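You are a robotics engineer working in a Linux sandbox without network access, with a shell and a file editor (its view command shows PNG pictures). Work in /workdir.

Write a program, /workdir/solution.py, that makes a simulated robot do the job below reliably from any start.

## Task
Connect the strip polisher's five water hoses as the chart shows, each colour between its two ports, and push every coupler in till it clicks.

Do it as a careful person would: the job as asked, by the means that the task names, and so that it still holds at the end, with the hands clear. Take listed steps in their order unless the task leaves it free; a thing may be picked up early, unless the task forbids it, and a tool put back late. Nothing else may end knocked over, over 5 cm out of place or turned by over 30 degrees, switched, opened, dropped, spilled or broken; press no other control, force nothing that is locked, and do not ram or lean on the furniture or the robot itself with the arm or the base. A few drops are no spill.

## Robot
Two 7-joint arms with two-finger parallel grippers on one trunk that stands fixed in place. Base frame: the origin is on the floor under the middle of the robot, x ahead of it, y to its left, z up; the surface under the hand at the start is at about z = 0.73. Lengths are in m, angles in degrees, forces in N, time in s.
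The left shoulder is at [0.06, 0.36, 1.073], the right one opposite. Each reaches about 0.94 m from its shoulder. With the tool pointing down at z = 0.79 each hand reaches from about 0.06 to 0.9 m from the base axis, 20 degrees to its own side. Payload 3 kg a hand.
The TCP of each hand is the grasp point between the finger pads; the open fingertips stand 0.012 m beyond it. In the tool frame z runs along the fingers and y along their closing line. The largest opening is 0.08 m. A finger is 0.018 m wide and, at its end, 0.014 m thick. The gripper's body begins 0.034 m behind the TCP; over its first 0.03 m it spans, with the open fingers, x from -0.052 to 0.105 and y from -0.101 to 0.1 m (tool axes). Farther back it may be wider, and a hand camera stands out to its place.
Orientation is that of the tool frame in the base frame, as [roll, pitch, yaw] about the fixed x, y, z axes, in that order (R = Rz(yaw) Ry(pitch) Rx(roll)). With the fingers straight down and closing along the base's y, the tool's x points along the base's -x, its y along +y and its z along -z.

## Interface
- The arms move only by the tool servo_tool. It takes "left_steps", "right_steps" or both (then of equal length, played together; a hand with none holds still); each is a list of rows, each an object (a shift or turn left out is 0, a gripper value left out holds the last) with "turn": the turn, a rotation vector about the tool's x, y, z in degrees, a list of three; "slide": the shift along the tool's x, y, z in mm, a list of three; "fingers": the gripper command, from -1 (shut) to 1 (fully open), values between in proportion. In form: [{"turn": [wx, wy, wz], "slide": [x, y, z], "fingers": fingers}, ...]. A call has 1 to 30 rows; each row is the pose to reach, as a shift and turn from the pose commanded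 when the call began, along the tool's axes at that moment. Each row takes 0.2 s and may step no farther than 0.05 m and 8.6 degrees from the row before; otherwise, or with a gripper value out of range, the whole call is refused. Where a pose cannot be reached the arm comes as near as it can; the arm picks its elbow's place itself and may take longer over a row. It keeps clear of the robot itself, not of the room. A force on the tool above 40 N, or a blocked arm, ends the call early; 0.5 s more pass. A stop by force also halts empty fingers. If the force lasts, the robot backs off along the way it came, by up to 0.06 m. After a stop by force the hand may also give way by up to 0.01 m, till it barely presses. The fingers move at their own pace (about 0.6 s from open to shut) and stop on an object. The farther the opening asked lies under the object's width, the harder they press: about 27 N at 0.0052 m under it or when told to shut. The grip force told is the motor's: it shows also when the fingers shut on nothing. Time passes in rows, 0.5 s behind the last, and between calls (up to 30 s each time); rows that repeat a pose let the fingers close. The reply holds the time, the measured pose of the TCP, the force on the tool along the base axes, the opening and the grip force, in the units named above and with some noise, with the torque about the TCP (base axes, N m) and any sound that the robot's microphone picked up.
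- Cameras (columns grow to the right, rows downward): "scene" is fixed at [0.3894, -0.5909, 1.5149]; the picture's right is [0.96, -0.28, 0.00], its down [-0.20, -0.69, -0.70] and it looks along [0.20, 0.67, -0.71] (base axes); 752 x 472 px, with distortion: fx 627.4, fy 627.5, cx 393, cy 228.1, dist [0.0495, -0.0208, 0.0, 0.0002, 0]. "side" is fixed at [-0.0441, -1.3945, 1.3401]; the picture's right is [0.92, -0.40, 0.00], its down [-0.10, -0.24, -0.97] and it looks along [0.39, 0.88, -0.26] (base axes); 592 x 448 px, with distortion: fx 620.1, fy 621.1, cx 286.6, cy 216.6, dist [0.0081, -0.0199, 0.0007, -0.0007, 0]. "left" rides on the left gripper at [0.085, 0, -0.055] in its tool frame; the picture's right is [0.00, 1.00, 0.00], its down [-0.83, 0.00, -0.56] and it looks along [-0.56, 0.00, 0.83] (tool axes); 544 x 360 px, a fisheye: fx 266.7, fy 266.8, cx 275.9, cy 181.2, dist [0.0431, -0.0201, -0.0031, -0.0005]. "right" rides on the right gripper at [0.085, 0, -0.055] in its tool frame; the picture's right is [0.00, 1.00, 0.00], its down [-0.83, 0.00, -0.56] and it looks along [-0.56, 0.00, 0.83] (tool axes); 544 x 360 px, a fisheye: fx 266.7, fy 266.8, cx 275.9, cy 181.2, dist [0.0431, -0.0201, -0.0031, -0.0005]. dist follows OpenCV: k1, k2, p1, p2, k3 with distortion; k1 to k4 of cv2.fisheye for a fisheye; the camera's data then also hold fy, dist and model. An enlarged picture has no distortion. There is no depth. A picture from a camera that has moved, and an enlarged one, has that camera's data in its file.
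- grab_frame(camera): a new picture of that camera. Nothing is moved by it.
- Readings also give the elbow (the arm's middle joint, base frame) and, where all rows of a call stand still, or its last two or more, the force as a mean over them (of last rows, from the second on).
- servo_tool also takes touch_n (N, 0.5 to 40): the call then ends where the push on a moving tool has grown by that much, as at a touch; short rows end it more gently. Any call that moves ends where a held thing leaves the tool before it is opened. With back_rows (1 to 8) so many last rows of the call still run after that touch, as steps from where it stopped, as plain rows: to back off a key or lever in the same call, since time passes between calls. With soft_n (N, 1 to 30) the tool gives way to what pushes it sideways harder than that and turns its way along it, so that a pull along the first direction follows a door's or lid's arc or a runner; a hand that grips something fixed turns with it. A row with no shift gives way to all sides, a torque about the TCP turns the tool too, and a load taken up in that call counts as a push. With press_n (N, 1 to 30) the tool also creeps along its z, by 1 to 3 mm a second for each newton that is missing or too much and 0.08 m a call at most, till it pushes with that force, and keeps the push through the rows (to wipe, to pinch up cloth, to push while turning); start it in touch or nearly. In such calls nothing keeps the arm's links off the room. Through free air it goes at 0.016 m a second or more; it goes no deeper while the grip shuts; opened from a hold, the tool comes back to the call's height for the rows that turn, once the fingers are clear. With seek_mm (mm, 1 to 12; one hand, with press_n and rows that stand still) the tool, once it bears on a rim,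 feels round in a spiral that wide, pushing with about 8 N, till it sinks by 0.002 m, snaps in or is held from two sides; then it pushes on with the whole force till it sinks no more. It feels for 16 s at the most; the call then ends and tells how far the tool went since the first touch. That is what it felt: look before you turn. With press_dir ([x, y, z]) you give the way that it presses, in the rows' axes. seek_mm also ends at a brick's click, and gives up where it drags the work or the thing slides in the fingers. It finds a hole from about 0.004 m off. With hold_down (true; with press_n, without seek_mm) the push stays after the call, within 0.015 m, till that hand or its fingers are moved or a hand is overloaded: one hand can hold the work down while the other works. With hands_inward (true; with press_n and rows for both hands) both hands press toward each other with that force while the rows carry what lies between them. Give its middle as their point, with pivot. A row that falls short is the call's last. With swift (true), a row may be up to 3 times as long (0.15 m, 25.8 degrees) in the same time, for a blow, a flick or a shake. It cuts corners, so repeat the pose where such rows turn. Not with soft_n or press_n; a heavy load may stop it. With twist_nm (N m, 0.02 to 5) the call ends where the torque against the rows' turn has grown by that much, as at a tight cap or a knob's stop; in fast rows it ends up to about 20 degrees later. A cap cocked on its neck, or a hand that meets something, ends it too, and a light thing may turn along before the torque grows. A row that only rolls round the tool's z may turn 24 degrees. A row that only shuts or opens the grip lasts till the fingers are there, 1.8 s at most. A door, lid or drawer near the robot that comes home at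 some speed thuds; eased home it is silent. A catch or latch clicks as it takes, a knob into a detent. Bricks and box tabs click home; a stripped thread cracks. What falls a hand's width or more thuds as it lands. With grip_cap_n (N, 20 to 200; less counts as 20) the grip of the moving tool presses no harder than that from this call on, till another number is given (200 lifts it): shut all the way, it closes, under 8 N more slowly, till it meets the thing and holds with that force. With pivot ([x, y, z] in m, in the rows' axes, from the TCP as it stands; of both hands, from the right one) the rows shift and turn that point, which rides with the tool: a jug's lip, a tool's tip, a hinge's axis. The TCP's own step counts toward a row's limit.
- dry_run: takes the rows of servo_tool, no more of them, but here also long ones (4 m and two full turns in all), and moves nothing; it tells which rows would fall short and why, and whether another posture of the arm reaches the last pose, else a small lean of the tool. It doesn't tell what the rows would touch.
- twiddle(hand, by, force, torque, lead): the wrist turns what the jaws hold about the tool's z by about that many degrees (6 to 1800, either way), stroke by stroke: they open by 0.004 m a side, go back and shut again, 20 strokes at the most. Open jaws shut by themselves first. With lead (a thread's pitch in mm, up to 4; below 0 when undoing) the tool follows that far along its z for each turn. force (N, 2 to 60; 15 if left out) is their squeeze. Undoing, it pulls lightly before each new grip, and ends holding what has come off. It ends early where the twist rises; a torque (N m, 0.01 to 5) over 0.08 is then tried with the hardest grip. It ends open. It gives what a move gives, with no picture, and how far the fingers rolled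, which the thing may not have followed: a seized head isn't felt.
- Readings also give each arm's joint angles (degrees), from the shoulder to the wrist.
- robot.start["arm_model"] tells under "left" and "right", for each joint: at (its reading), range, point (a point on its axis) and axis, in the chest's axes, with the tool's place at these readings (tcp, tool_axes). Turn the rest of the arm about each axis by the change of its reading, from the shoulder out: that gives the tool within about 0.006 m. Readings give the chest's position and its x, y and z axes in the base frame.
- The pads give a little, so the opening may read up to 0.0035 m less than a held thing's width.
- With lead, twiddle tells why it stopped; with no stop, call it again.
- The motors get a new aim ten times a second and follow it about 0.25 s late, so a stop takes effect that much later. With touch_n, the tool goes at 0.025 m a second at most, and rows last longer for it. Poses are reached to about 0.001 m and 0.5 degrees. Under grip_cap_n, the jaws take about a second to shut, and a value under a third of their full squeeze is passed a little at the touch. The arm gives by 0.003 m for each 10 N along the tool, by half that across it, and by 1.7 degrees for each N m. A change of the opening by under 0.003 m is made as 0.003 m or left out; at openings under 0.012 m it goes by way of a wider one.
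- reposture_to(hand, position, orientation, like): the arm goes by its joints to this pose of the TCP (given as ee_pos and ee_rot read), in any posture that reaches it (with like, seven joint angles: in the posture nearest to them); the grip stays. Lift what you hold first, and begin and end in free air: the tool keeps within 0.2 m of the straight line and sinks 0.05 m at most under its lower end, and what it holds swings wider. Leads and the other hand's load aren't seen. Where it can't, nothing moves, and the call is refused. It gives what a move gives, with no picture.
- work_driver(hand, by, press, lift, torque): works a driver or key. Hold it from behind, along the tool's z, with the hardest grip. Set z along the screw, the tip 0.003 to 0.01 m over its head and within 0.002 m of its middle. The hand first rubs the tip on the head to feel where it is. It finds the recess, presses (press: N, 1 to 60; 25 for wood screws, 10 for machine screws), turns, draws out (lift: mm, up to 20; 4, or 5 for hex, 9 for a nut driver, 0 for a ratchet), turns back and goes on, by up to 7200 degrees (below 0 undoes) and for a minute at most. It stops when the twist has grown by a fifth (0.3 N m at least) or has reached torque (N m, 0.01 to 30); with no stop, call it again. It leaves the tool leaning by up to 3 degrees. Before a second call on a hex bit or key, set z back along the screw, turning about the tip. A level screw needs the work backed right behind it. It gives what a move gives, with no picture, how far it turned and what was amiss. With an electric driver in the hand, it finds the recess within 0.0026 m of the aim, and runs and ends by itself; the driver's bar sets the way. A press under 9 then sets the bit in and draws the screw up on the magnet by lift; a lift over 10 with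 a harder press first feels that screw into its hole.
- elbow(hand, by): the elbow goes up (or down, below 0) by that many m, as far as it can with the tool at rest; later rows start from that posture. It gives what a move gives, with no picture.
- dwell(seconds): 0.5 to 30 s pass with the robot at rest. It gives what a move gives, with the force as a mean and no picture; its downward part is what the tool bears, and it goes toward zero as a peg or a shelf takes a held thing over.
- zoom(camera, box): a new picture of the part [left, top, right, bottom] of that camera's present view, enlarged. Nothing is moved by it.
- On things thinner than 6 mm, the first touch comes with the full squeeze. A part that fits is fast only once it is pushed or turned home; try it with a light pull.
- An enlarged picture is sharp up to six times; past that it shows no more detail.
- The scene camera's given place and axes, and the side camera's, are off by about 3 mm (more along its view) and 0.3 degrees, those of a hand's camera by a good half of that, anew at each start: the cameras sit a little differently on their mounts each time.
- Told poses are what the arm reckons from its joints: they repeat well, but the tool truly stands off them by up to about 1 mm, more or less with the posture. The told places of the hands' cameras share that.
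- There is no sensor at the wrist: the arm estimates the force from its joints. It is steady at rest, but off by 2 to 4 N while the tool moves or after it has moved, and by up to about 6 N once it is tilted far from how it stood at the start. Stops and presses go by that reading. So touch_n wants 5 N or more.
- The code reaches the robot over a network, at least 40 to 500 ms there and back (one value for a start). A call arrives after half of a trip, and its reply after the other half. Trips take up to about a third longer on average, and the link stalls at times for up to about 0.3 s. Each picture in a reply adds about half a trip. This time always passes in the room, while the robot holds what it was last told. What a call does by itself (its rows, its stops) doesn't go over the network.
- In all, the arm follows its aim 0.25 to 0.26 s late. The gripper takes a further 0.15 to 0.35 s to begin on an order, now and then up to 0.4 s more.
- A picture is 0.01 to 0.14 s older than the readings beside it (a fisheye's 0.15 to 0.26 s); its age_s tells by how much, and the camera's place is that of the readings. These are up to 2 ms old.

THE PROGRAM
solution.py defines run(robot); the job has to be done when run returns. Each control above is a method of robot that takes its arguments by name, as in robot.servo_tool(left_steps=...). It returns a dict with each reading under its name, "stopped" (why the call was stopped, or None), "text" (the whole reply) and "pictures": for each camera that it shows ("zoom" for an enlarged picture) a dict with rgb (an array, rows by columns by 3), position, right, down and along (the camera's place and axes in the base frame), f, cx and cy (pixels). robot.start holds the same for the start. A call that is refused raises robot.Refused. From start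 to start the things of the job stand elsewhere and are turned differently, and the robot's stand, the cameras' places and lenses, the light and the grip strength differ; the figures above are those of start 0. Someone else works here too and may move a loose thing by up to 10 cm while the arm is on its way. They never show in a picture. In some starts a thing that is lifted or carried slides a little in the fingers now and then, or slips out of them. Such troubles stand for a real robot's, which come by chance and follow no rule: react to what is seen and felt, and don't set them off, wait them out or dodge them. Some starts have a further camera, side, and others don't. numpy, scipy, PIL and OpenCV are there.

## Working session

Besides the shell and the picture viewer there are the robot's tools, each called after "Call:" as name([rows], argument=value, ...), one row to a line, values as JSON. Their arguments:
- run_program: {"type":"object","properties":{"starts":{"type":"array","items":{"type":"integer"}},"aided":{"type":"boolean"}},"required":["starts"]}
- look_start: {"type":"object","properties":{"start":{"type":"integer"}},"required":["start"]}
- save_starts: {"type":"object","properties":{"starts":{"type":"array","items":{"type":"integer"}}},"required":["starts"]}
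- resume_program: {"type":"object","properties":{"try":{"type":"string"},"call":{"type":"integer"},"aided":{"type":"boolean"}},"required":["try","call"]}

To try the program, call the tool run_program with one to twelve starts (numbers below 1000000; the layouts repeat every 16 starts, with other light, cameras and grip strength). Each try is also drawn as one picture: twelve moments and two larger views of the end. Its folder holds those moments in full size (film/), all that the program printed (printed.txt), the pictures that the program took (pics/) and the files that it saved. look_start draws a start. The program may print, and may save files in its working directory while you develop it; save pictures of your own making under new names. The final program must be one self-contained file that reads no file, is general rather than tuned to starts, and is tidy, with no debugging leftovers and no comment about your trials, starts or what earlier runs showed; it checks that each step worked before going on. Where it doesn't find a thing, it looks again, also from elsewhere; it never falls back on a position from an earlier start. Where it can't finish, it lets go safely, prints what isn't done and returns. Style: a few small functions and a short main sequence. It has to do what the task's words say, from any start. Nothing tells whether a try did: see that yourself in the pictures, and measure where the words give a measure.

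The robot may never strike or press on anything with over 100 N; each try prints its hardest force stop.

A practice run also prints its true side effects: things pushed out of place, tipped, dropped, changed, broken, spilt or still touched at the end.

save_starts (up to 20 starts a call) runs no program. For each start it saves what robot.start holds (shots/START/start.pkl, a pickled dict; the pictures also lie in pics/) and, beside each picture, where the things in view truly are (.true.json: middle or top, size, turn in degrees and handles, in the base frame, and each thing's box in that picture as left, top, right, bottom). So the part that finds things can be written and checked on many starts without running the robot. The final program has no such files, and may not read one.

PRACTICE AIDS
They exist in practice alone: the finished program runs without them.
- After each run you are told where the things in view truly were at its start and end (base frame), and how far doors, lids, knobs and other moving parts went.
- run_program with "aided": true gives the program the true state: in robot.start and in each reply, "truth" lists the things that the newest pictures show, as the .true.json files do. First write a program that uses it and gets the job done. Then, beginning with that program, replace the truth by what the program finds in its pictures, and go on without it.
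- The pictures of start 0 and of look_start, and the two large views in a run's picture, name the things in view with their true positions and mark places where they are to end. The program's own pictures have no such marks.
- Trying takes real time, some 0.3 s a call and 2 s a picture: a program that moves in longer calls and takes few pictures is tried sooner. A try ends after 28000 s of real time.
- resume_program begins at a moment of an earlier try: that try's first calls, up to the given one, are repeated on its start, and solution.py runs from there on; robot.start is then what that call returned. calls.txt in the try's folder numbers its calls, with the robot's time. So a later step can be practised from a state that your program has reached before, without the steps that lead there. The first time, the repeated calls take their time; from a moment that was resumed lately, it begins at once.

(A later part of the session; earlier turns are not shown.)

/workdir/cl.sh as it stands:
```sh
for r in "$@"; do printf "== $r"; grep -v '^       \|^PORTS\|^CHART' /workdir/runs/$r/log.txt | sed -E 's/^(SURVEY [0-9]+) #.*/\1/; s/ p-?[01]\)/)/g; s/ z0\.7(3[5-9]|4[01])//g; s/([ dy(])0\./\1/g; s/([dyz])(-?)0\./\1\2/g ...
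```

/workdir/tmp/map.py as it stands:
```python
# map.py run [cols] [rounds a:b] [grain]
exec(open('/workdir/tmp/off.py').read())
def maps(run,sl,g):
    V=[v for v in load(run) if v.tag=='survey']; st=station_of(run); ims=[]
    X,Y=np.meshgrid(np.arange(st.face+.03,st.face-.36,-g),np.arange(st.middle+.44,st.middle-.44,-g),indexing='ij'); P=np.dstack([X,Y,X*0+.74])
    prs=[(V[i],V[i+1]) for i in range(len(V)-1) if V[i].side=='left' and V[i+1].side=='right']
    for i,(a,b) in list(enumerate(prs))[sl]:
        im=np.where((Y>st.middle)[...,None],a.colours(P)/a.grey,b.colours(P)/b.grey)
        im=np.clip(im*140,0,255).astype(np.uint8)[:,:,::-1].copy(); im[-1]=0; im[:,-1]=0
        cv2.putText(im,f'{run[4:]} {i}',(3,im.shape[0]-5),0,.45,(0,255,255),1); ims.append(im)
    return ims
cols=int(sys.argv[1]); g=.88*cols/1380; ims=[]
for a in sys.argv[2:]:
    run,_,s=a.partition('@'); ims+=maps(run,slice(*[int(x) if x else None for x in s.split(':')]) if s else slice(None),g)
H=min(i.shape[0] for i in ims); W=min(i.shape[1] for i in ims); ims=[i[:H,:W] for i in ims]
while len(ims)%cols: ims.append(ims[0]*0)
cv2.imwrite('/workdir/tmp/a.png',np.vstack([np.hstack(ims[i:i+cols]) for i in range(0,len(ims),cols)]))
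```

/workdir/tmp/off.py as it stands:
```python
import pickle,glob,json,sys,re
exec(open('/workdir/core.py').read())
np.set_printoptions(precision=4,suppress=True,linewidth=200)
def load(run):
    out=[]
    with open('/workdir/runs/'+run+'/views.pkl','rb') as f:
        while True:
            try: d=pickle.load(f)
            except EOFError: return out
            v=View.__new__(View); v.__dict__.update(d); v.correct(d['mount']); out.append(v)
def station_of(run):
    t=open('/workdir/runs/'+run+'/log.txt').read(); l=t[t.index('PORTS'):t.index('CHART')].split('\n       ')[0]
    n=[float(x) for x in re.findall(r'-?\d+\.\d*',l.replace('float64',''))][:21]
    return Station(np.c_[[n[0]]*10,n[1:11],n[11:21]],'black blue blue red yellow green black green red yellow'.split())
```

Call:
run_program(starts=[161,177,162,151,155,156,164,165,153,159,150,160])

```text
start 161: the program ran to its end; ended at 1091 s after 558 calls; force stops 0; side effects: none; picture: runs/041_start161/film.png
truly, at the start (base frame, m): blue hose middle [0.659, 0.238, 0.734]; blue coupler middle [0.664, 0.395, 0.738], turned -5.0 degrees; blue coupler middle [0.653, 0.08, 0.738], turned -4.0 degrees; yellow hose middle [0.672, 0.151, 0.734]; yellow coupler middle [0.7, 0.422, 0.738], turned -13.0 degrees; yellow coupler middle [0.643, -0.12, 0.738], turned -12.0 degrees; red hose middle [0.588, 0.086, 0.734]; red coupler middle [0.6, 0.338, 0.738], turned -7.0 degrees; red coupler middle [0.577, -0.166, 0.738], turned -3.0 degrees; black hose middle [0.609, 0.172, 0.736]; black coupler middle [0.65, 0.45, 0.738], turned -3.0 degrees; black coupler middle [0.546, -0.104, 0.738], turned 170.0 degrees; green hose middle [0.537, -0.037, 0.734]; green coupler middle [0.553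, 0.145, 0.738], turned -6.0 degrees; green coupler middle [0.522, -0.218, 0.738], turned -8.0 degrees
truly, at the end (base frame, m): blue hose middle [0.632, 0.342, 0.774]; blue coupler middle [0.716, 0.386, 0.782], turned -72.0 degrees; blue coupler middle [0.716, 0.296, 0.782], turned 137.0 degrees; yellow hose middle [0.615, 0.022, 0.753]; yellow coupler middle [0.716, 0.208, 0.781], turned -27.0 degrees; yellow coupler middle [0.716, -0.165, 0.782], turned -161.0 degrees; red hose middle [0.615, 0.084, 0.761]; red coupler middle [0.716, 0.251, 0.782], turned -69.0 degrees; red coupler middle [0.716, -0.08, 0.782], turned 143.0 degrees; black hose middle [0.613, 0.262, 0.756]; black coupler middle [0.716, 0.454, 0.782], turned 91.0 degrees; black coupler middle [0.716, 0.068, 0.772], turned 89.0 degrees; green hose middle [0.624, 0.083, 0.771]; green coupler middle [0.716, 0.164, 0.782], turned -88.0 degrees; green coupler middle [0.716, 0.005, 0.782], turned 124.0 degrees; slotted rail middle [0.483, 0.72, 0.742], turned -89.0 degrees
END 1091.0 10

start 177: the program ran to its end; ended at 1179 s after 514 calls; force stops 0; side effects: none; picture: runs/041_start177/film.png
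truly, at the start (base frame, m): blue hose middle [0.659, 0.238, 0.734]; blue coupler middle [0.664, 0.395, 0.738], turned -5.0 degrees; blue coupler middle [0.653, 0.081, 0.738], turned -4.0 degrees; yellow hose middle [0.672, 0.151, 0.734]; yellow coupler middle [0.699, 0.423, 0.738], turned -13.0 degrees; yellow coupler middle [0.643, -0.119, 0.738], turned -12.0 degrees; red hose middle [0.588, 0.086, 0.734]; red coupler middle [0.6, 0.338, 0.738], turned -7.0 degrees; red coupler middle [0.577, -0.166, 0.738], turned -3.0 degrees; black hose middle [0.609, 0.172, 0.736]; black coupler middle [0.65, 0.45, 0.738], turned -3.0 degrees; black coupler middle [0.547, -0.103, 0.738], turned 170.0 degrees; green hose middle [0.537, -0.036, 0.734]; green coupler middle [0.553, 0.146, 0.738], turned -6.0 degrees; green coupler middle [0.522, -0.218, 0.738], turned -8.0 degrees
truly, at the end (base frame, m): blue hose middle [0.632, 0.342, 0.774]; blue coupler middle [0.716, 0.386, 0.782], turned -84.0 degrees; blue coupler middle [0.716, 0.296, 0.782], turned -93.0 degrees; yellow hose middle [0.615, 0.023, 0.753]; yellow coupler middle [0.716, 0.208, 0.782], turned -82.0 degrees; yellow coupler middle [0.716, -0.164, 0.782], turned 172.0 degrees; red hose middle [0.615, 0.085, 0.762]; red coupler middle [0.716, 0.252, 0.782], turned -19.0 degrees; red coupler middle [0.716, -0.079, 0.782], turned 156.0 degrees; black hose middle [0.613, 0.262, 0.756]; black coupler middle [0.716, 0.454, 0.782], turned 91.0 degrees; black coupler middle [0.716, 0.069, 0.772], turned 89.0 degrees; green hose middle [0.624, 0.083, 0.77]; green coupler middle [0.716, 0.164, 0.782], turned -88.0 degrees; green coupler middle [0.716, 0.005, 0.782], turned -144.0 degrees; slotted rail middle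 [0.483, 0.72, 0.742], turned -89.0 degrees
END 1178.3 10

start 162: the program ran to its end; ended at 1400 s after 652 calls; force stops 0; side effects: none; picture: runs/041_start162/film.png
truly, at the start (base frame, m): blue hose middle [0.657, 0.201, 0.734]; blue coupler middle [0.657, 0.358, 0.738], turned -7.0 degrees; blue coupler middle [0.656, 0.043, 0.738], turned -6.0 degrees; yellow hose middle [0.676, 0.066, 0.734]; yellow coupler middle [0.695, 0.338, 0.738], turned -8.0 degrees; yellow coupler middle [0.654, -0.205, 0.738], turned -12.0 degrees; red hose middle [0.548, 0.034, 0.736]; red coupler middle [0.588, 0.283, 0.738], turned -4.0 degrees; red coupler middle [0.489, -0.211, 0.738], turned -9.0 degrees; black hose middle [0.608, 0.168, 0.734]; black coupler middle [0.569, 0.448, 0.738], turned 8.0 degrees; black coupler middle [0.619, -0.114, 0.738], turned -3.0 degrees; green hose middle [0.542, 0.027, 0.734]; green coupler middle [0.5, 0.205, 0.738], turned 8.0 degrees; green coupler middle [0.593, -0.148, 0.738], turned 15.0 degrees
truly, at the end (base frame, m): blue hose middle [0.631, 0.341, 0.776]; blue coupler middle [0.716, 0.386, 0.782], turned -91.0 degrees; blue coupler middle [0.716, 0.296, 0.782], turned -88.0 degrees; yellow hose middle [0.614, 0.017, 0.756]; yellow coupler middle [0.716, 0.208, 0.782], turned -87.0 degrees; yellow coupler middle [0.716, -0.165, 0.782], turned 127.0 degrees; red hose middle [0.615, 0.085, 0.762]; red coupler middle [0.716, 0.252, 0.782], turned -136.0 degrees; red coupler middle [0.716, -0.08, 0.782], turned 161.0 degrees; black hose middle [0.607, 0.258, 0.761]; black coupler middle [0.716, 0.454, 0.782], turned 113.0 degrees; black coupler middle [0.716, 0.068, 0.772], turned -61.0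 degrees; green hose middle [0.625, 0.083, 0.766]; green coupler middle [0.716, 0.164, 0.782], turned 36.0 degrees; green coupler middle [0.716, 0.005, 0.782], turned -90.0 degrees; slotted rail middle [0.483, 0.72, 0.742], turned -89.0 degrees
END 1400.2 10

start 151: the program ran to its end; ended at 1274 s after 539 calls; force stops 0; side effects: none; picture: runs/041_start151/film.png
truly, at the start (base frame, m): blue hose middle [0.749, 0.239, 0.734]; blue coupler middle [0.753, 0.397, 0.738], turned -8.0 degrees; blue coupler middle [0.744, 0.082, 0.738], turned -8.0 degrees; yellow hose middle [0.711, 0.162, 0.734]; yellow coupler middle [0.713, 0.434, 0.738], turned -7.0 degrees; yellow coupler middle [0.706, -0.111, 0.738], turned -7.0 degrees; red hose middle [0.644, 0.056, 0.734]; red coupler middle [0.637, 0.308, 0.738], turned 3.0 degrees; red coupler middle [0.648, -0.197, 0.738], turned 6.0 degrees; black hose middle [0.596, 0.065, 0.735]; black coupler middle [0.595, 0.347, 0.738], turned 1.0 degrees; black coupler middle [0.61, -0.218, 0.738], turned 12.0 degrees; green hose middle [0.582, 0.208, 0.735]; green coupler middle [0.547, 0.386, 0.738], turned 17.0 degrees; green coupler middle [0.588, 0.026, 0.739], turned -109.0 degrees
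truly, at the end (base frame, m): blue hose middle [0.682, 0.343, 0.775]; blue coupler middle [0.766, 0.386, 0.782], turned -50.0 degrees; blue coupler middle [0.766, 0.296, 0.782], turned 13.0 degrees; yellow hose middle [0.664, 0.023, 0.754]; yellow coupler middle [0.766, 0.208, 0.782], turned -82.0 degrees; yellow coupler middle [0.766, -0.165, 0.782], turned -133.0 degrees; red hose middle [0.665, 0.085, 0.76]; red coupler middle [0.766, 0.252, 0.782], turned -85.0 degrees; red coupler middle [0.766, -0.08, 0.782], turned 172.0 degrees; black hose middle [0.656, 0.268, 0.756]; black coupler middle [0.766, 0.454, 0.782], turned -89.0 degrees; black coupler middle [0.766, 0.068, 0.772], turned -90.0 degrees; green hose middle [0.674, 0.084, 0.771]; green coupler middle [0.766, 0.164, 0.782], turned -89.0 degrees; green coupler middle [0.766, 0.005, 0.782], turned -100.0 degrees; slotted rail middle [0.533, 0.72, 0.742], turned -89.0 degrees
END 1274.3 10

start 155: the program ran to its end; ended at 1083 s after 547 calls; force stops 2, the hardest at 40 N; side effects: none; picture: runs/041_start155/film.png
truly, at the start (base frame, m): blue hose middle [0.626, 0.121, 0.734]; blue coupler middle [0.623, 0.278, 0.738], turned -2.0 degrees; blue coupler middle [0.619, -0.036, 0.738], turned -7.0 degrees; yellow hose middle [0.652, 0.082, 0.734]; yellow coupler middle [0.653, 0.355, 0.738], turned -1.0 degrees; yellow coupler middle [0.645, -0.19, 0.738], turned -3.0 degrees; red hose middle [0.557, 0.162, 0.734]; red coupler middle [0.567, 0.415, 0.738], turned -5.0 degrees; red coupler middle [0.546, -0.09, 0.738], turned -4.0 degrees; black hose middle [0.457, 0.091, 0.734]; black coupler middle [0.484, 0.372, 0.738], turned -10.0 degrees; black coupler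 middle [0.428, -0.19, 0.738], turned -9.0 degrees; green hose middle [0.464, 0.163, 0.736]; green coupler middle [0.447, 0.343, 0.738], turned 46.0 degrees; green coupler middle [0.527, -0.005, 0.738], turned -55.0 degrees
truly, at the end (base frame, m): blue hose middle [0.582, 0.343, 0.775]; blue coupler middle [0.666, 0.387, 0.782], turned -76.0 degrees; blue coupler middle [0.666, 0.296, 0.782], turned -85.0 degrees; yellow hose middle [0.564, 0.022, 0.754]; yellow coupler middle [0.666, 0.208, 0.782], turned -28.0 degrees; yellow coupler middle [0.666, -0.165, 0.782], turned -175.0 degrees; red hose middle [0.566, 0.085, 0.761]; red coupler middle [0.666, 0.252, 0.782], turned 10.0 degrees; red coupler middle [0.666, -0.08, 0.782], turned 116.0 degrees; black hose middle [0.555, 0.258, 0.76]; black coupler middle [0.666, 0.454, 0.782], turned -89.0 degrees; black coupler middle [0.666, 0.068, 0.772], turned -90.0 degrees; green hose middle [0.575, 0.083, 0.766]; green coupler middle [0.666, 0.164, 0.782], turned 116.0 degrees; green coupler middle [0.666, 0.005, 0.782], turned -172.0 degrees; slotted rail middle [0.433, 0.72, 0.742], turned -89.0 degrees
END 1082.5 10

start 156: the program ran to its end; ended at 1064 s after 516 calls; force stops 0; side effects: none; picture: runs/041_start156/film.png
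truly, at the start (base frame, m): blue hose middle [0.684, 0.259, 0.734]; blue coupler middle [0.67, 0.416, 0.738], turned -2.0 degrees; blue coupler middle [0.697, 0.102, 0.738], turned -1.0 degrees; yellow hose middle [0.643, 0.16, 0.734]; yellow coupler middle [0.631, 0.432, 0.738], turned 2.0 degrees; yellow coupler middle [0.64, -0.112, 0.738], turned -3.0 degrees; red hose middle [0.587, 0.079, 0.734]; red coupler middle [0.595, 0.332, 0.738], turned -3.0 degrees; red coupler middle [0.578, -0.173, 0.738], turned -3.0 degrees; black hose middle [0.615, 0.228, 0.735]; black coupler middle [0.583, 0.506, 0.738], turned 3.0 degrees; black coupler middle [0.694, -0.037, 0.739], turned -60.0 degrees; green hose middle [0.486, 0.167, 0.734]; green coupler middle [0.475, 0.349, 0.738], turned -1.0 degrees; green coupler middle [0.5, -0.015, 0.738], turned -2.0 degrees
truly, at the end (base frame, m): blue hose middle [0.632, 0.392, 0.775]; blue coupler middle [0.716, 0.436, 0.782], turned 35.0 degrees; blue coupler middle [0.716, 0.345, 0.782], turned -60.0 degrees; yellow hose middle [0.615, 0.07, 0.757]; yellow coupler middle [0.716, 0.258, 0.782], turned -50.0 degrees; yellow coupler middle [0.716, -0.115, 0.782], turned 163.0 degrees; red hose middle [0.615, 0.134, 0.761]; red coupler middle [0.716, 0.302, 0.782], turned -8.0 degrees; red coupler middle [0.716, -0.03, 0.782], turned -155.0 degrees; black hose middle [0.608, 0.313, 0.754]; black coupler middle [0.716, 0.504, 0.782], turned 115.0 degrees; black coupler middle [0.716, 0.118, 0.772], turned -9.0 degrees; green hose middle [0.625, 0.13, 0.765]; green coupler middle [0.716, 0.214, 0.782], turned -71.0 degrees; green coupler middle [0.716, 0.055, 0.782], turned -98.0 degrees; slotted rail middle [0.483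, 0.77, 0.742], turned -89.0 degrees
END 1063.6 10

start 164: the program ran to its end; ended at 936 s after 465 calls; force stops 0; side effects: none; picture: runs/041_start164/film.png
truly, at the start (base frame, m): blue hose middle [0.627, 0.218, 0.734]; blue coupler middle [0.639, 0.375, 0.738], turned -6.0 degrees; blue coupler middle [0.619, 0.06, 0.738], turned -3.0 degrees; yellow hose middle [0.595, 0.128, 0.734]; yellow coupler middle [0.599, 0.4, 0.738], turned -6.0 degrees; yellow coupler middle [0.588, -0.145, 0.738], turned -4.0 degrees; red hose middle [0.485, 0.065, 0.734]; red coupler middle [0.537, 0.312, 0.738], turned -6.0 degrees; red coupler middle [0.435, -0.182, 0.738], turned 0.0 degrees; black hose middle [0.519, 0.062, 0.737]; black coupler middle [0.478, 0.341, 0.738], turned -167.0 degrees; black coupler middle [0.552, -0.219, 0.738], turned 6.0 degrees; green hose middle [0.443, 0.0, 0.736]; green coupler middle [0.416, 0.18, 0.738], turned -175.0 degrees; green coupler middle [0.509, -0.168, 0.738], turned 27.0 degrees
truly, at the end (base frame, m): blue hose middle [0.582, 0.342, 0.772]; blue coupler middle [0.666, 0.386, 0.782], turned 75.0 degrees; blue coupler middle [0.666, 0.296, 0.782], turned -104.0 degrees; yellow hose middle [0.564, 0.022, 0.755]; yellow coupler middle [0.666, 0.208, 0.782], turned -81.0 degrees; yellow coupler middle [0.666, -0.165, 0.782], turned 153.0 degrees; red hose middle [0.567, 0.098, 0.765]; red coupler middle [0.666, 0.252, 0.782], turned -22.0 degrees; red coupler middle [0.666, -0.08, 0.782], turned -151.0 degrees; black hose middle [0.565, 0.242, 0.768]; black coupler middle [0.666, 0.454, 0.782], turned -89.0 degrees; black coupler middle [0.666, 0.068, 0.772], turned -91.0 degrees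; green hose middle [0.576, 0.088, 0.77]; green coupler middle [0.666, 0.164, 0.782], turned 97.0 degrees; green coupler middle [0.666, 0.005, 0.782], turned 39.0 degrees; slotted rail middle [0.433, 0.72, 0.742], turned -89.0 degrees
END 936.1 10

start 165: the program ran to its end; ended at 979 s after 575 calls; force stops 1, the hardest at 40 N; side effects: wl black hose a on the floor; wl green hose b on the floor; picture: runs/041_start165/film.png
truly, at the start (base frame, m): blue hose middle [0.653, 0.276, 0.734]; blue coupler middle [0.652, 0.433, 0.738], turned -7.0 degrees; blue coupler middle [0.653, 0.118, 0.738], turned -6.0 degrees; yellow hose middle [0.571, 0.209, 0.734]; yellow coupler middle [0.563, 0.481, 0.738], turned -5.0 degrees; yellow coupler middle [0.576, -0.063, 0.738], turned -4.0 degrees; red hose middle [0.529, 0.235, 0.734]; red coupler middle [0.52, 0.487, 0.738], turned -1.0 degrees; red coupler middle [0.537, -0.018, 0.738], turned 0.0 degrees; black hose middle [0.468, 0.177, 0.734]; black coupler middle [0.435, 0.457, 0.738], turned -1.0 degrees; black coupler middle [0.503, -0.104, 0.738], turned 5.0 degrees; green hose middle [0.464, 0.163, 0.737]; green coupler middle [0.544, 0.326, 0.739], turned -129.0 degrees; green coupler middle [0.42, -0.012, 0.738], turned 2.0 degrees
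truly, at the end (base frame, m): blue hose middle [0.581, 0.442, 0.775]; blue coupler middle [0.666, 0.486, 0.782], turned -90.0 degrees; blue coupler middle [0.666, 0.396, 0.782], turned -90.0 degrees; yellow hose middle [0.564, 0.122, 0.756]; yellow coupler middle [0.666, 0.308, 0.782], turned -17.0 degrees; yellow coupler middle [0.666, -0.065, 0.782], turned 125.0 degrees; red hose middle [0.565, 0.184, 0.761]; red coupler middle [0.666, 0.352, 0.782], turned -90.0 degrees; red coupler middle [0.666, 0.02, 0.782], turned -145.0 degrees; black hose middle [0.397, 0.122, 0.008]; black coupler middle [0.397, -0.07, 0.008], turned 140.0 degrees; black coupler middle [0.213, 0.118, 0.053], turned 29.0 degrees; green hose middle [0.172, 0.176, 0.042]; green coupler middle [-0.004, 0.196, 0.054], turned -105.0 degrees; green coupler middle [0.342, 0.218, 0.009], turned 113.0 degrees; slotted rail middle [0.433, 0.82, 0.742], turned -89.0 degrees
Not done: the black hose is not plugged into port 1, counted from the left.
Not done: the green hose is not plugged into port 6, counted from the left.
Not done: the black hose is not plugged into port 7, counted from the left.
Not done: the green hose is not plugged into port 8, counted from the left.
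END 978.7 6

start 153: the program ran to its end; ended at 1323 s after 528 calls; force stops 0; side effects: none; picture: runs/041_start153/film.png
truly, at the start (base frame, m): blue hose middle [0.68, 0.161, 0.738]; blue coupler middle [0.714, 0.314, 0.738], turned 169.0 degrees; blue coupler middle [0.647, 0.006, 0.738], turned -15.0 degrees; yellow hose middle [0.667, 0.121, 0.734]; yellow coupler middle [0.692, 0.391, 0.738], turned -14.0 degrees; yellow coupler middle [0.644, -0.15, 0.738], turned -12.0 degrees; red hose middle [0.591, 0.069, 0.734]; red coupler middle [0.583, 0.322, 0.738], turned -1.0 degrees; red coupler middle [0.597, -0.183, 0.738], turned 0.0 degrees; black hose middle [0.505, 0.111, 0.734]; black coupler middle [0.478, 0.392, 0.738], turned 0.0 degrees; black coupler middle [0.532, -0.171, 0.738], turned 1.0 degrees; green hose middle [0.481, 0.074, 0.734]; green coupler middle [0.469, 0.256, 0.738], turned -1.0 degrees; green coupler middle [0.495, -0.108, 0.738], turned -2.0 degrees
truly, at the end (base frame, m): blue hose middle [0.632, 0.342, 0.776]; blue coupler middle [0.716, 0.386, 0.782], turned 88.0 degrees; blue coupler middle [0.716, 0.296, 0.782], turned 90.0 degrees; yellow hose middle [0.614, 0.022, 0.755]; yellow coupler middle [0.716, 0.208, 0.782], turned -95.0 degrees; yellow coupler middle [0.716, -0.165, 0.782], turned -135.0 degrees; red hose middle [0.615, 0.086, 0.761]; red coupler middle [0.716, 0.252, 0.782], turned -87.0 degrees; red coupler middle [0.716, -0.08, 0.782], turned 160.0 degrees; black hose middle [0.606, 0.258, 0.761]; black coupler middle [0.716, 0.454, 0.782], turned -92.0 degrees; black coupler middle [0.716, 0.068, 0.772], turned -55.0 degrees; green hose middle [0.625, 0.083, 0.766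]; green coupler middle [0.716, 0.164, 0.782], turned -86.0 degrees; green coupler middle [0.716, 0.005, 0.782], turned -129.0 degrees; slotted rail middle [0.483, 0.72, 0.742], turned -89.0 degrees
END 1323.2 10

start 159: the program ran to its end; ended at 1115 s after 517 calls; force stops 0; side effects: none; picture: runs/041_start159/film.png
truly, at the start (base frame, m): blue hose middle [0.746, 0.271, 0.734]; blue coupler middle [0.747, 0.428, 0.738], turned -4.0 degrees; blue coupler middle [0.755, 0.114, 0.738], turned 1.0 degrees; yellow hose middle [0.714, 0.164, 0.735]; yellow coupler middle [0.663, 0.431, 0.739], turned -73.0 degrees; yellow coupler middle [0.74, -0.107, 0.738], turned 4.0 degrees; red hose middle [0.674, 0.25, 0.734]; red coupler middle [0.617, 0.496, 0.738], turned 10.0 degrees; red coupler middle [0.698, 0.0, 0.738], turned -1.0 degrees; black hose middle [0.64, 0.258, 0.737]; black coupler middle [0.719, 0.528, 0.738], turned 160.0 degrees; black coupler middle [0.613, -0.017, 0.738], turned 10.0 degrees; green hose middle [0.604, 0.067, 0.736]; green coupler middle [0.608, 0.25, 0.738], turned 159.0 degrees; green coupler middle [0.599, -0.115, 0.738], turned 6.0 degrees
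truly, at the end (base frame, m): blue hose middle [0.682, 0.393, 0.774]; blue coupler middle [0.766, 0.437, 0.782], turned 6.0 degrees; blue coupler middle [0.766, 0.346, 0.782], turned -96.0 degrees; yellow hose middle [0.663, 0.072, 0.756]; yellow coupler middle [0.766, 0.258, 0.782], turned -45.0 degrees; yellow coupler middle [0.766, -0.114, 0.782], turned 178.0 degrees; red hose middle [0.667, 0.139, 0.757]; red coupler middle [0.766, 0.302, 0.782], turned -18.0 degrees; red coupler middle [0.766, -0.029, 0.782], turned 127.0 degrees; black hose middle [0.665, 0.307, 0.756]; black coupler middle [0.766, 0.504, 0.782], turned 91.0 degrees; black coupler middle [0.766, 0.118, 0.772], turned 90.0 degrees; green hose middle [0.674, 0.134, 0.771]; green coupler middle [0.766, 0.214, 0.782], turned -84.0 degrees; green coupler middle [0.766, 0.056, 0.782], turned 116.0 degrees; slotted rail middle [0.533, 0.77, 0.742], turned -89.0 degrees
END 1114.6 10

start 150: the program ran to its end; ended at 1146 s after 533 calls; force stops 1, the hardest at 40 N; side effects: none; picture: runs/041_start150/film.png
truly, at the start (base frame, m): blue hose middle [0.622, 0.191, 0.734]; blue coupler middle [0.619, 0.349, 0.738], turned -6.0 degrees; blue coupler middle [0.624, 0.034, 0.738], turned -5.0 degrees; yellow hose middle [0.596, 0.142, 0.734]; yellow coupler middle [0.572, 0.414, 0.738], turned -2.0 degrees; yellow coupler middle [0.616, -0.129, 0.738], turned -1.0 degrees; red hose middle [0.536, 0.137, 0.734]; red coupler middle [0.528, 0.39, 0.738], turned -1.0 degrees; red coupler middle [0.542, -0.115, 0.738], turned 0.0 degrees; black hose middle [0.491, 0.15, 0.734]; black coupler middle [0.476, 0.432, 0.738], turned -3.0 degrees; black coupler middle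 [0.505, -0.133, 0.738], turned -2.0 degrees; green hose middle [0.433, 0.156, 0.734]; green coupler middle [0.444, 0.338, 0.738], turned -8.0 degrees; green coupler middle [0.425, -0.026, 0.738], turned -9.0 degrees
truly, at the end (base frame, m): blue hose middle [0.582, 0.343, 0.775]; blue coupler middle [0.666, 0.386, 0.782], turned 12.0 degrees; blue coupler middle [0.666, 0.296, 0.782], turned 43.0 degrees; yellow hose middle [0.565, 0.022, 0.754]; yellow coupler middle [0.666, 0.208, 0.782], turned -81.0 degrees; yellow coupler middle [0.666, -0.165, 0.782], turned 168.0 degrees; red hose middle [0.566, 0.085, 0.76]; red coupler middle [0.666, 0.252, 0.781], turned -60.0 degrees; red coupler middle [0.666, -0.08, 0.782], turned 100.0 degrees; black hose middle [0.556, 0.258, 0.76]; black coupler middle [0.666, 0.454, 0.782], turned -107.0 degrees; black coupler middle [0.666, 0.068, 0.772], turned -135.0 degrees; green hose middle [0.575, 0.083, 0.765]; green coupler middle [0.666, 0.164, 0.782], turned -93.0 degrees; green coupler middle [0.666, 0.005, 0.782], turned -143.0 degrees; slotted rail middle [0.433, 0.72, 0.742], turned -89.0 degrees
END 1146.3 10

start 160: the program ran to its end; ended at 1115 s after 519 calls; force stops 0; side effects: none; picture: runs/041_start160/film.png
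truly, at the start (base frame, m): blue hose middle [0.618, 0.231, 0.734]; blue coupler middle [0.613, 0.388, 0.738], turned -5.0 degrees; blue coupler middle [0.623, 0.074, 0.738], turned -4.0 degrees; yellow hose middle [0.587, 0.096, 0.735]; yellow coupler middle [0.574, 0.368, 0.738], turned 7.0 degrees; yellow coupler middle [0.577, -0.176, 0.738], turned 19.0 degrees; red hose middle [0.587, 0.036, 0.734]; red coupler middle [0.554, 0.286, 0.738], turned 0.0 degrees; red coupler middle [0.627, -0.213, 0.738], turned 6.0 degrees; black hose middle [0.509, 0.159, 0.734]; black coupler middle [0.539, 0.44, 0.738], turned -7.0 degrees; black coupler middle [0.479, -0.123, 0.738], turned -8.0 degrees; green hose middle [0.428, 0.065, 0.734]; green coupler middle [0.42, 0.247, 0.738], turned -2.0 degrees; green coupler middle [0.438, -0.117, 0.738], turned -3.0 degrees
truly, at the end (base frame, m): blue hose middle [0.582, 0.343, 0.774]; blue coupler middle [0.666, 0.386, 0.782], turned -47.0 degrees; blue coupler middle [0.666, 0.296, 0.782], turned -90.0 degrees; yellow hose middle [0.562, 0.021, 0.76]; yellow coupler middle [0.666, 0.207, 0.782], turned 85.0 degrees; yellow coupler middle [0.666, -0.165, 0.782], turned 177.0 degrees; red hose middle [0.567, 0.086, 0.758]; red coupler middle [0.666, 0.252, 0.782], turned 94.0 degrees; red coupler middle [0.666, -0.08, 0.782], turned 134.0 degrees; black hose middle [0.556, 0.259, 0.76]; black coupler middle [0.666, 0.454, 0.782], turned 127.0 degrees; black coupler middle [0.666, 0.068, 0.772], turned -109.0 degrees; green hose middle [0.575, 0.083, 0.765]; green coupler middle [0.666, 0.164, 0.782], turned 90.0 degrees; green coupler middle [0.666, 0.005, 0.782], turned 128.0 degrees; slotted rail middle [0.433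, 0.72, 0.742], turned -89.0 degrees
END 1114.8 10
```

```bash
cd /workdir; sh cl.sh 041_start165 | head -30; sh cl.sh $(cd runs; ls -d 041_*) | grep -E '==|SNAG|POP|THUD|False|FORCE|HAUL|SWEEP|SHORT|LOST|NONE|CAUGHT| no|fail|REF|AGAIN' | grep -v '^[0-9]* *$' | cut -c1-230 | head -80
```

```text
== 041_start165
0 ASIDE blue d025 y121 h270 r-76 E D 127,24
1 red d142 y-015 h272 S8 OK1
2 yel d103 y-061 h271 r2 E D 21,-32
3 yel d123 y-092 h271 S8 OK1
4 ASIDE red d153 y442 h88 E D 43,-64
5 ASIDE yel d106 y393 h81 r9 E D 38,-40
6 blue d050 y431 h61 r-32 E D 54,56
7 blue d102 y488 h66 FORCE#207 S6 OK1
8 blue d206 y277 h261 S11 OK1
9 ASIDE grn d149 y318 h60 COV60 E D 87,56
10 yel d265 y365 h99 p-3 COV62 S no yel d265 y365 h99 p-3 COV62 E D -69,8
11 yel d189 y372 h89 p-3 COV127 E D 31,-12
12 yel d221 y362 h93 S6 OK1
13 red d296 y378 z734 h114 p-5 S11 THUD, THUD, THUD, THUD 757.3 OK1
14
15
16
17
18
19
20
21
22
23
24
25
26
27
28
== 041_start150
16 blk d158 y512 h71 FORCE#447 S10 OK1 SEAT 3:1.2 AGAIN 3 S5 SEAT END 1146.3 [0, 1, 2, 3, 4, 5, 6, 7, 8, 9]
== 041_start151
== 041_start153
9 yel d189 y277 h90 S no yel d188 y276 h89 E D -20,-32
== 041_start155
6 ASIDE yel d036 y278 h64 r-49 E SHORTl SNAG d068 y266 z777 SHORTl D 72,-48
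9 blue d127 y352 h76 S8 FORCE#269 FORCE#272 PUSH ok -13 n7
== 041_start156
== 041_start159
== 041_start160
7 blue d154 y162 h274 COV42 S no blue d154 y164 h272 COV44 E D -30,-12
9 yel d130 y258 h69 S13 PUSH False -15 -1 2 n10
== 041_start161
17 blk d119 y500 h75 S10 OK1 SEAT 4:1.1 AGAIN 4 S5 SEAT 4:1.0 END 1091.0 [0, 1, 2, 3, 4, 5, 6, 7, 8, 9]
== 041_start162
16 yel d214 y078 h60 S no yel d214 y078 h59 E D -66,120
== 041_start164
== 041_start165
7 blue d102 y488 h66 FORCE#207 S6 OK1
10 yel d265 y365 h99 p-3 COV62 S no yel d265 y365 h99 p-3 COV62 E D -69,8
13 red d296 y378 z734 h114 p-5 S11 THUD, THUD, THUD, THUD 757.3 OK1
== 041_start177
```

View /workdir/runs/041_start165/film.png

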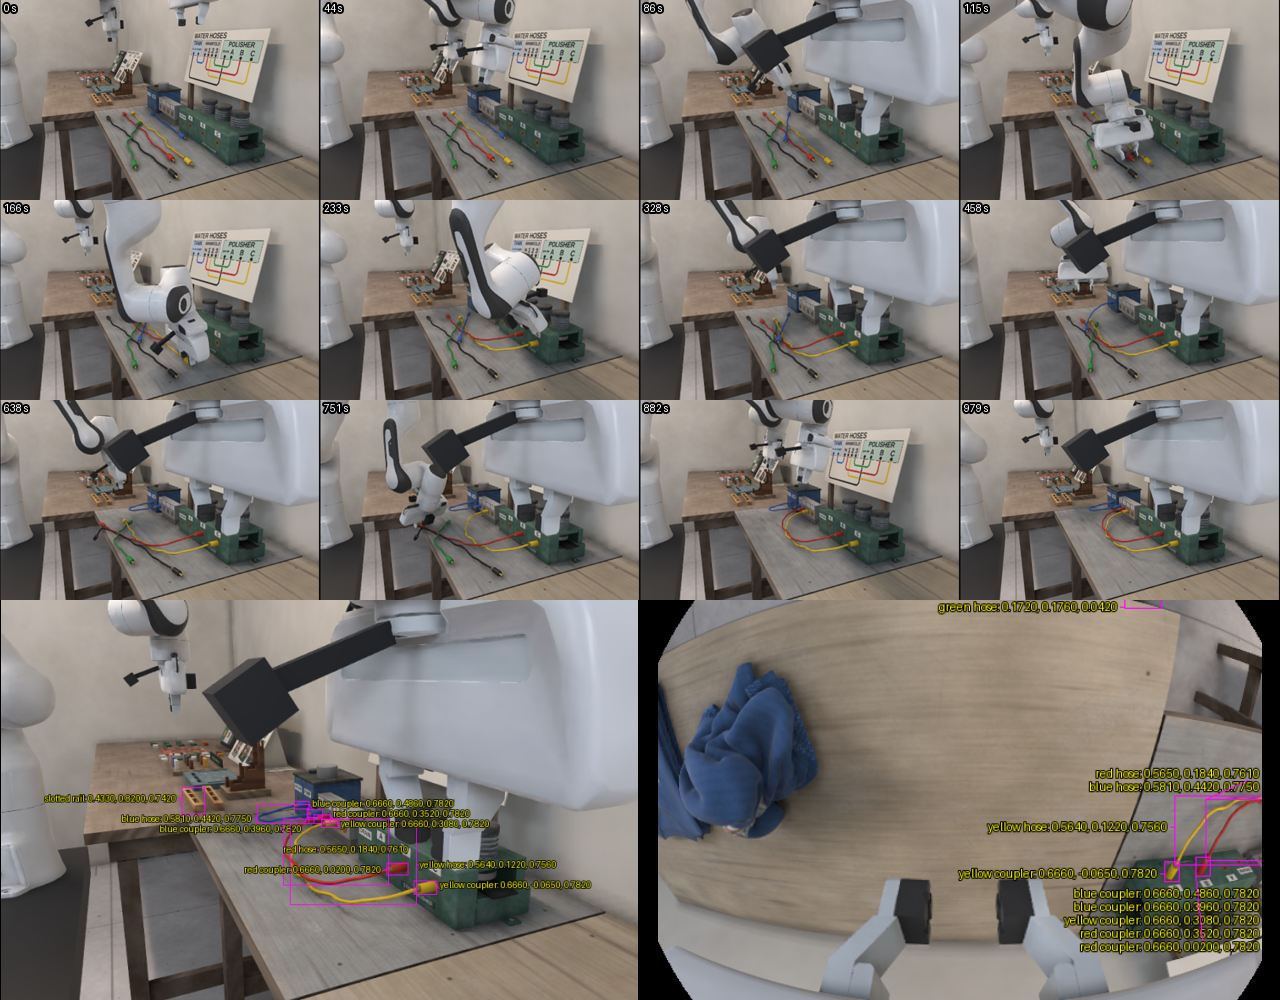

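```bash
cd /workdir && python tmp/map.py 3 041_start165@3:15:1 && grep -v '^       ' runs/041_start165/log.txt | head -70 | cut -c1-330
```

```text
PORTS (np.float64(0.6782), array([ 0.555,  0.487,  0.397,  0.353,  0.309,  0.264,  0.168,  0.105,  0.02 , -0.065]), array([0.781, 0.781, 0.781, 0.781, 0.781, 0.781, 0.771, 0.781, 0.781, 0.781]))
CHART ('black', 'blue', 'blue', 'red', 'yellow', 'green', 'black', 'green', 'red', 'yellow')
SURVEY 0 #24 t43.7 plugged [] 3red(d0.158 y0.485 z0.738 h92 p0) 8red(d0.143 y-0.016 z0.738 h271 p0) 4yel(d0.115 y0.479 z0.738 h91 p0) 9yel(d0.104 y-0.060 z0.738 h270 p0) 5gre(d0.136 y0.323 z0.738 h58 p0) 7gre(d0.259 y-0.011 z0.738 h261 p0) 1blu(d0.026 y0.430 z0.738 h89 p0) 2blu(d0.026 y0.121 z0.738 h270 p0) 0bla(d0.243 y0.455 z0
  ASIDE
  I l blue (d0.025 y0.121 z0.738 h270 p0)  r-76 
  E
  D 127,24
SURVEY 1 #48 t94.7 plugged [] 3red(d0.159 y0.485 z0.738 h91 p0) 8red(d0.143 y-0.016 z0.738 h271 p0) 4yel(d0.116 y0.479 z0.738 h91 p0) 9yel(d0.104 y-0.060 z0.738 h270 p0) 5gre(d0.136 y0.323 z0.738 h59 p0) 7gre(d0.259 y-0.011 z0.738 h261 p0) 1blu(d0.047 y0.436 z0.738 h63 p0) 2blu(d0.168 y0.150 z0.738 h250 p0) 0bla(d0.243 y0.455 z0
  I r red (d0.142 y-0.015 z0.738 h272 p0)  r41 
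  S8
  PUSH True -22 n1
SURVEY 2 #75 t148.6 plugged [8] 3red(d0.152 y0.443 z0.738 h87 p0) 4yel(d0.116 y0.479 z0.738 h91 p0) 9yel(d0.104 y-0.061 z0.738 h270 p0) 5gre(d0.136 y0.323 z0.738 h58 p0) 7gre(d0.259 y-0.011 z0.738 h261 p0) 1blu(d0.049 y0.433 z0.738 h60 p0) 2blu(d0.189 y0.156 z0.738 h247 p0) 6bla(d0.177 y-0.103 z0.738 h277 p0) 0bla(d0.243 y0.455 
  I r yellow (d0.103 y-0.061 z0.738 h271 p0)  r2 
  E
  D 21,-32
SURVEY 3 #99 t192.9 plugged [8] 3red(d0.152 y0.442 z0.738 h88 p0) 4yel(d0.114 y0.448 z0.738 h90 p0) 9yel(d0.124 y-0.092 z0.738 h270 p0) 5gre(d0.136 y0.324 z0.738 h58 p0) 7gre(d0.259 y-0.011 z0.738 h261 p0) 1blu(d0.049 y0.433 z0.738 h61 p0) 2blu(d0.188 y0.156 z0.738 h248 p0) 0bla(d0.243 y0.455 z0.738 h93 p0) 6bla(d0.176 y-0.103 z
  I r yellow (d0.123 y-0.092 z0.738 h271 p-0)  r23 
  S8
  PUSH True -20 n1
SURVEY 4 #126 t246.3 plugged [8, 9] 3red(d0.153 y0.441 z0.738 h89 p0) 4yel(d0.106 y0.394 z0.738 h80 p0) 5gre(d0.137 y0.323 z0.738 h58 p0) 7gre(d0.259 y-0.011 z0.738 h261 p0) 1blu(d0.049 y0.433 z0.738 h60 p0) 2blu(d0.189 y0.155 z0.738 h246 p0) 0bla(d0.243 y0.455 z0.738 h91 p0) 6bla(d0.177 y-0.103 z0.738 h277 p0)
  ASIDE
  I l red (d0.153 y0.442 z0.739 h88 p-0)  r52 
  E
  D 43,-64
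SURVEY 5 #150 t292.0 plugged [8, 9] 3red(d0.196 y0.380 z0.738 h94 p0) 4yel(d0.106 y0.391 z0.738 h81 p0) 5gre(d0.146 y0.311 z0.738 h65 p0) 7gre(d0.268 y-0.028 z0.738 h255 p0) 1blu(d0.049 y0.433 z0.738 h61 p0) 2blu(d0.189 y0.157 z0.738 h247 p0) 0bla(d0.243 y0.455 z0.738 h93 p0) 6bla(d0.177 y-0.103 z0.738 h278 p0)
  ASIDE
  I l yellow (d0.106 y0.393 z0.738 h81 p-0)  r9 
  E
  D 38,-40
SURVEY 6 #174 t336.1 plugged [8, 9] 3red(d0.196 y0.382 z0.738 h96 p0) 4yel(d0.144 y0.358 z0.738 h87 p0) 7gre(d0.268 y-0.026 z0.738 h255 p0) 1blu(d0.051 y0.430 z0.738 h61 p0) 2blu(d0.193 y0.156 z0.738 h248 p0) 0bla(d0.243 y0.455 z0.738 h92 p0) 6bla(d0.177 y-0.103 z0.738 h277 p0)
  I l blue (d0.050 y0.431 z0.738 h61 p0)  r-32 
  E
  D 54,56
SURVEY 7 #198 t385.6 plugged [8, 9] 3red(d0.195 y0.385 z0.738 h95 p0) 4yel(d0.164 y0.368 z0.738 h90 p0) 7gre(d0.275 y-0.023 z0.738 h254 p0) 5gre(d0.149 y0.318 z0.738 h64 p0) 1blu(d0.102 y0.488 z0.738 h65 p0) 2blu(d0.193 y0.195 z0.738 h259 p0) 0bla(d0.243 y0.455 z0.738 h93 p0) 6bla(d0.177 y-0.104 z0.738 h277 p0)
  I l blue (d0.102 y0.488 z0.738 h66 p0)  r16 
  FORCE#207
  S6
  PUSH True -19 n1
SURVEY 8 #225 t443.0 plugged [1, 8, 9] 3red(d0.194 y0.387 z0.738 h94 p0) 4yel(d0.161 y0.354 z0.738 h80 p0) 5gre(d0.150 y0.316 z0.738 h60 p0) 7gre(d0.275 y-0.022 z0.738 h254 p0) 2blu(d0.207 y0.275 z0.738 h260 p0) 0bla(d0.243 y0.455 z0.738 h92 p0) 6bla(d0.177 y-0.103 z0.738 h277 p0)
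  I l blue (d0.206 y0.277 z0.740 h261 p-0)  r94 
  S11
  PUSH True -17 n1
SURVEY 9 #253 t508.1 plugged [1, 2, 8, 9] 3red(d0.194 y0.388 z0.738 h90 p0) 4yel(d0.163 y0.367 z0.738 h87 p0) 5gre(d0.150 y0.317 z0.738 h60 p0) 7gre(d0.276 y-0.022 z0.738 h254 p0) 0bla(d0.243 y0.455 z0.738 h94 p0) 6bla(d0.176 y-0.104 z0.738 h276 p0)
  ASIDE
  I l green (d0.149 y0.318 z0.738 h60 p-0)  r68 COV60 
  E
  D 87,56
SURVEY 10 #277 t554.4 plugged [1, 2, 8, 9] 3red(d0.287 y0.378 z0.738 h110 p0) 4yel(d0.265 y0.366 z0.738 h98 p0) 5gre(d0.244 y0.376 z0.738 h76 p0) 7gre(d0.266 y0.016 z0.738 h271 p0) 6bla(d0.162 y-0.101 z0.738 h282 p0)
  I l yellow (d0.265 y0.365 z0.740 h99 p-3)  r109 COV62 
  S no
  I l yellow (d0.265 y0.365 z0.740 h99 p-3)  r108 COV62 
  E
  D -69,8
SURVEY 11 #314 t625.0 plugged [1, 2, 8, 9] 3red(d0.286 y0.378 z0.738 h109 p0) 4yel(d0.189 y0.372 z0.738 h89 p0) 7gre(d0.263 y0.022 z0.738 h276 p0) 5gre(d0.171 y0.352 z0.738 h49 p0) 6bla(d0.162 y-0.102 z0.738 h280 p0)
  I l yellow (d0.189 y0.372 z0.741 h89 p-3)  r43 COV127 
  E
  D 31,-12
SURVEY 12 #338 t668.3 plugged [1, 2, 8, 9] 3red(d0.286 y0.378 z0.738 h109 p0) 4yel(d0.221 y0.360 z0.738 h92 p0) 5gre(d0.177 y0.357 z0.738 h54 p0) 7gre(d0.265 y0.023 z0.738 h275 p0) 6bla(d0.162 y-0.101 z0.738 h281 p0)
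  I l yellow (d0.221 y0.362 z0.739 h93 p-0)  r74 
  S6
  PUSH True -20 n1
SURVEY 13 #365 t731.3 plugged [1, 2, 4, 8, 9] 3red(d0.296 y0.378 z0.738 h110 p0) 5gre(d0.177 y0.358 z0.738 h54 p0) 7gre(d0.265 y0.022 z0.738 h275 p0) 6bla(d0.162 y-0.101 z0.738 h280 p0)
  I l red (d0.296 y0.378 z0.734 h114 p-5)  r127 
  S11
  THUD, THUD, THUD, THUD 757.3
  PUSH True -17 n1
SURVEY 14 #393 t793.7 plugged [1, 2, 3, 4, 8, 9] 
SURVEY 15 #397 t797.6 plugged [1, 2, 3, 4, 8, 9] 
SURVEY 16 #401 t801.7 plugged [1, 2, 3, 4, 8, 9] 
SURVEY 17 #405 t805.7 plugged [1, 2, 3, 4, 8, 9] 
```

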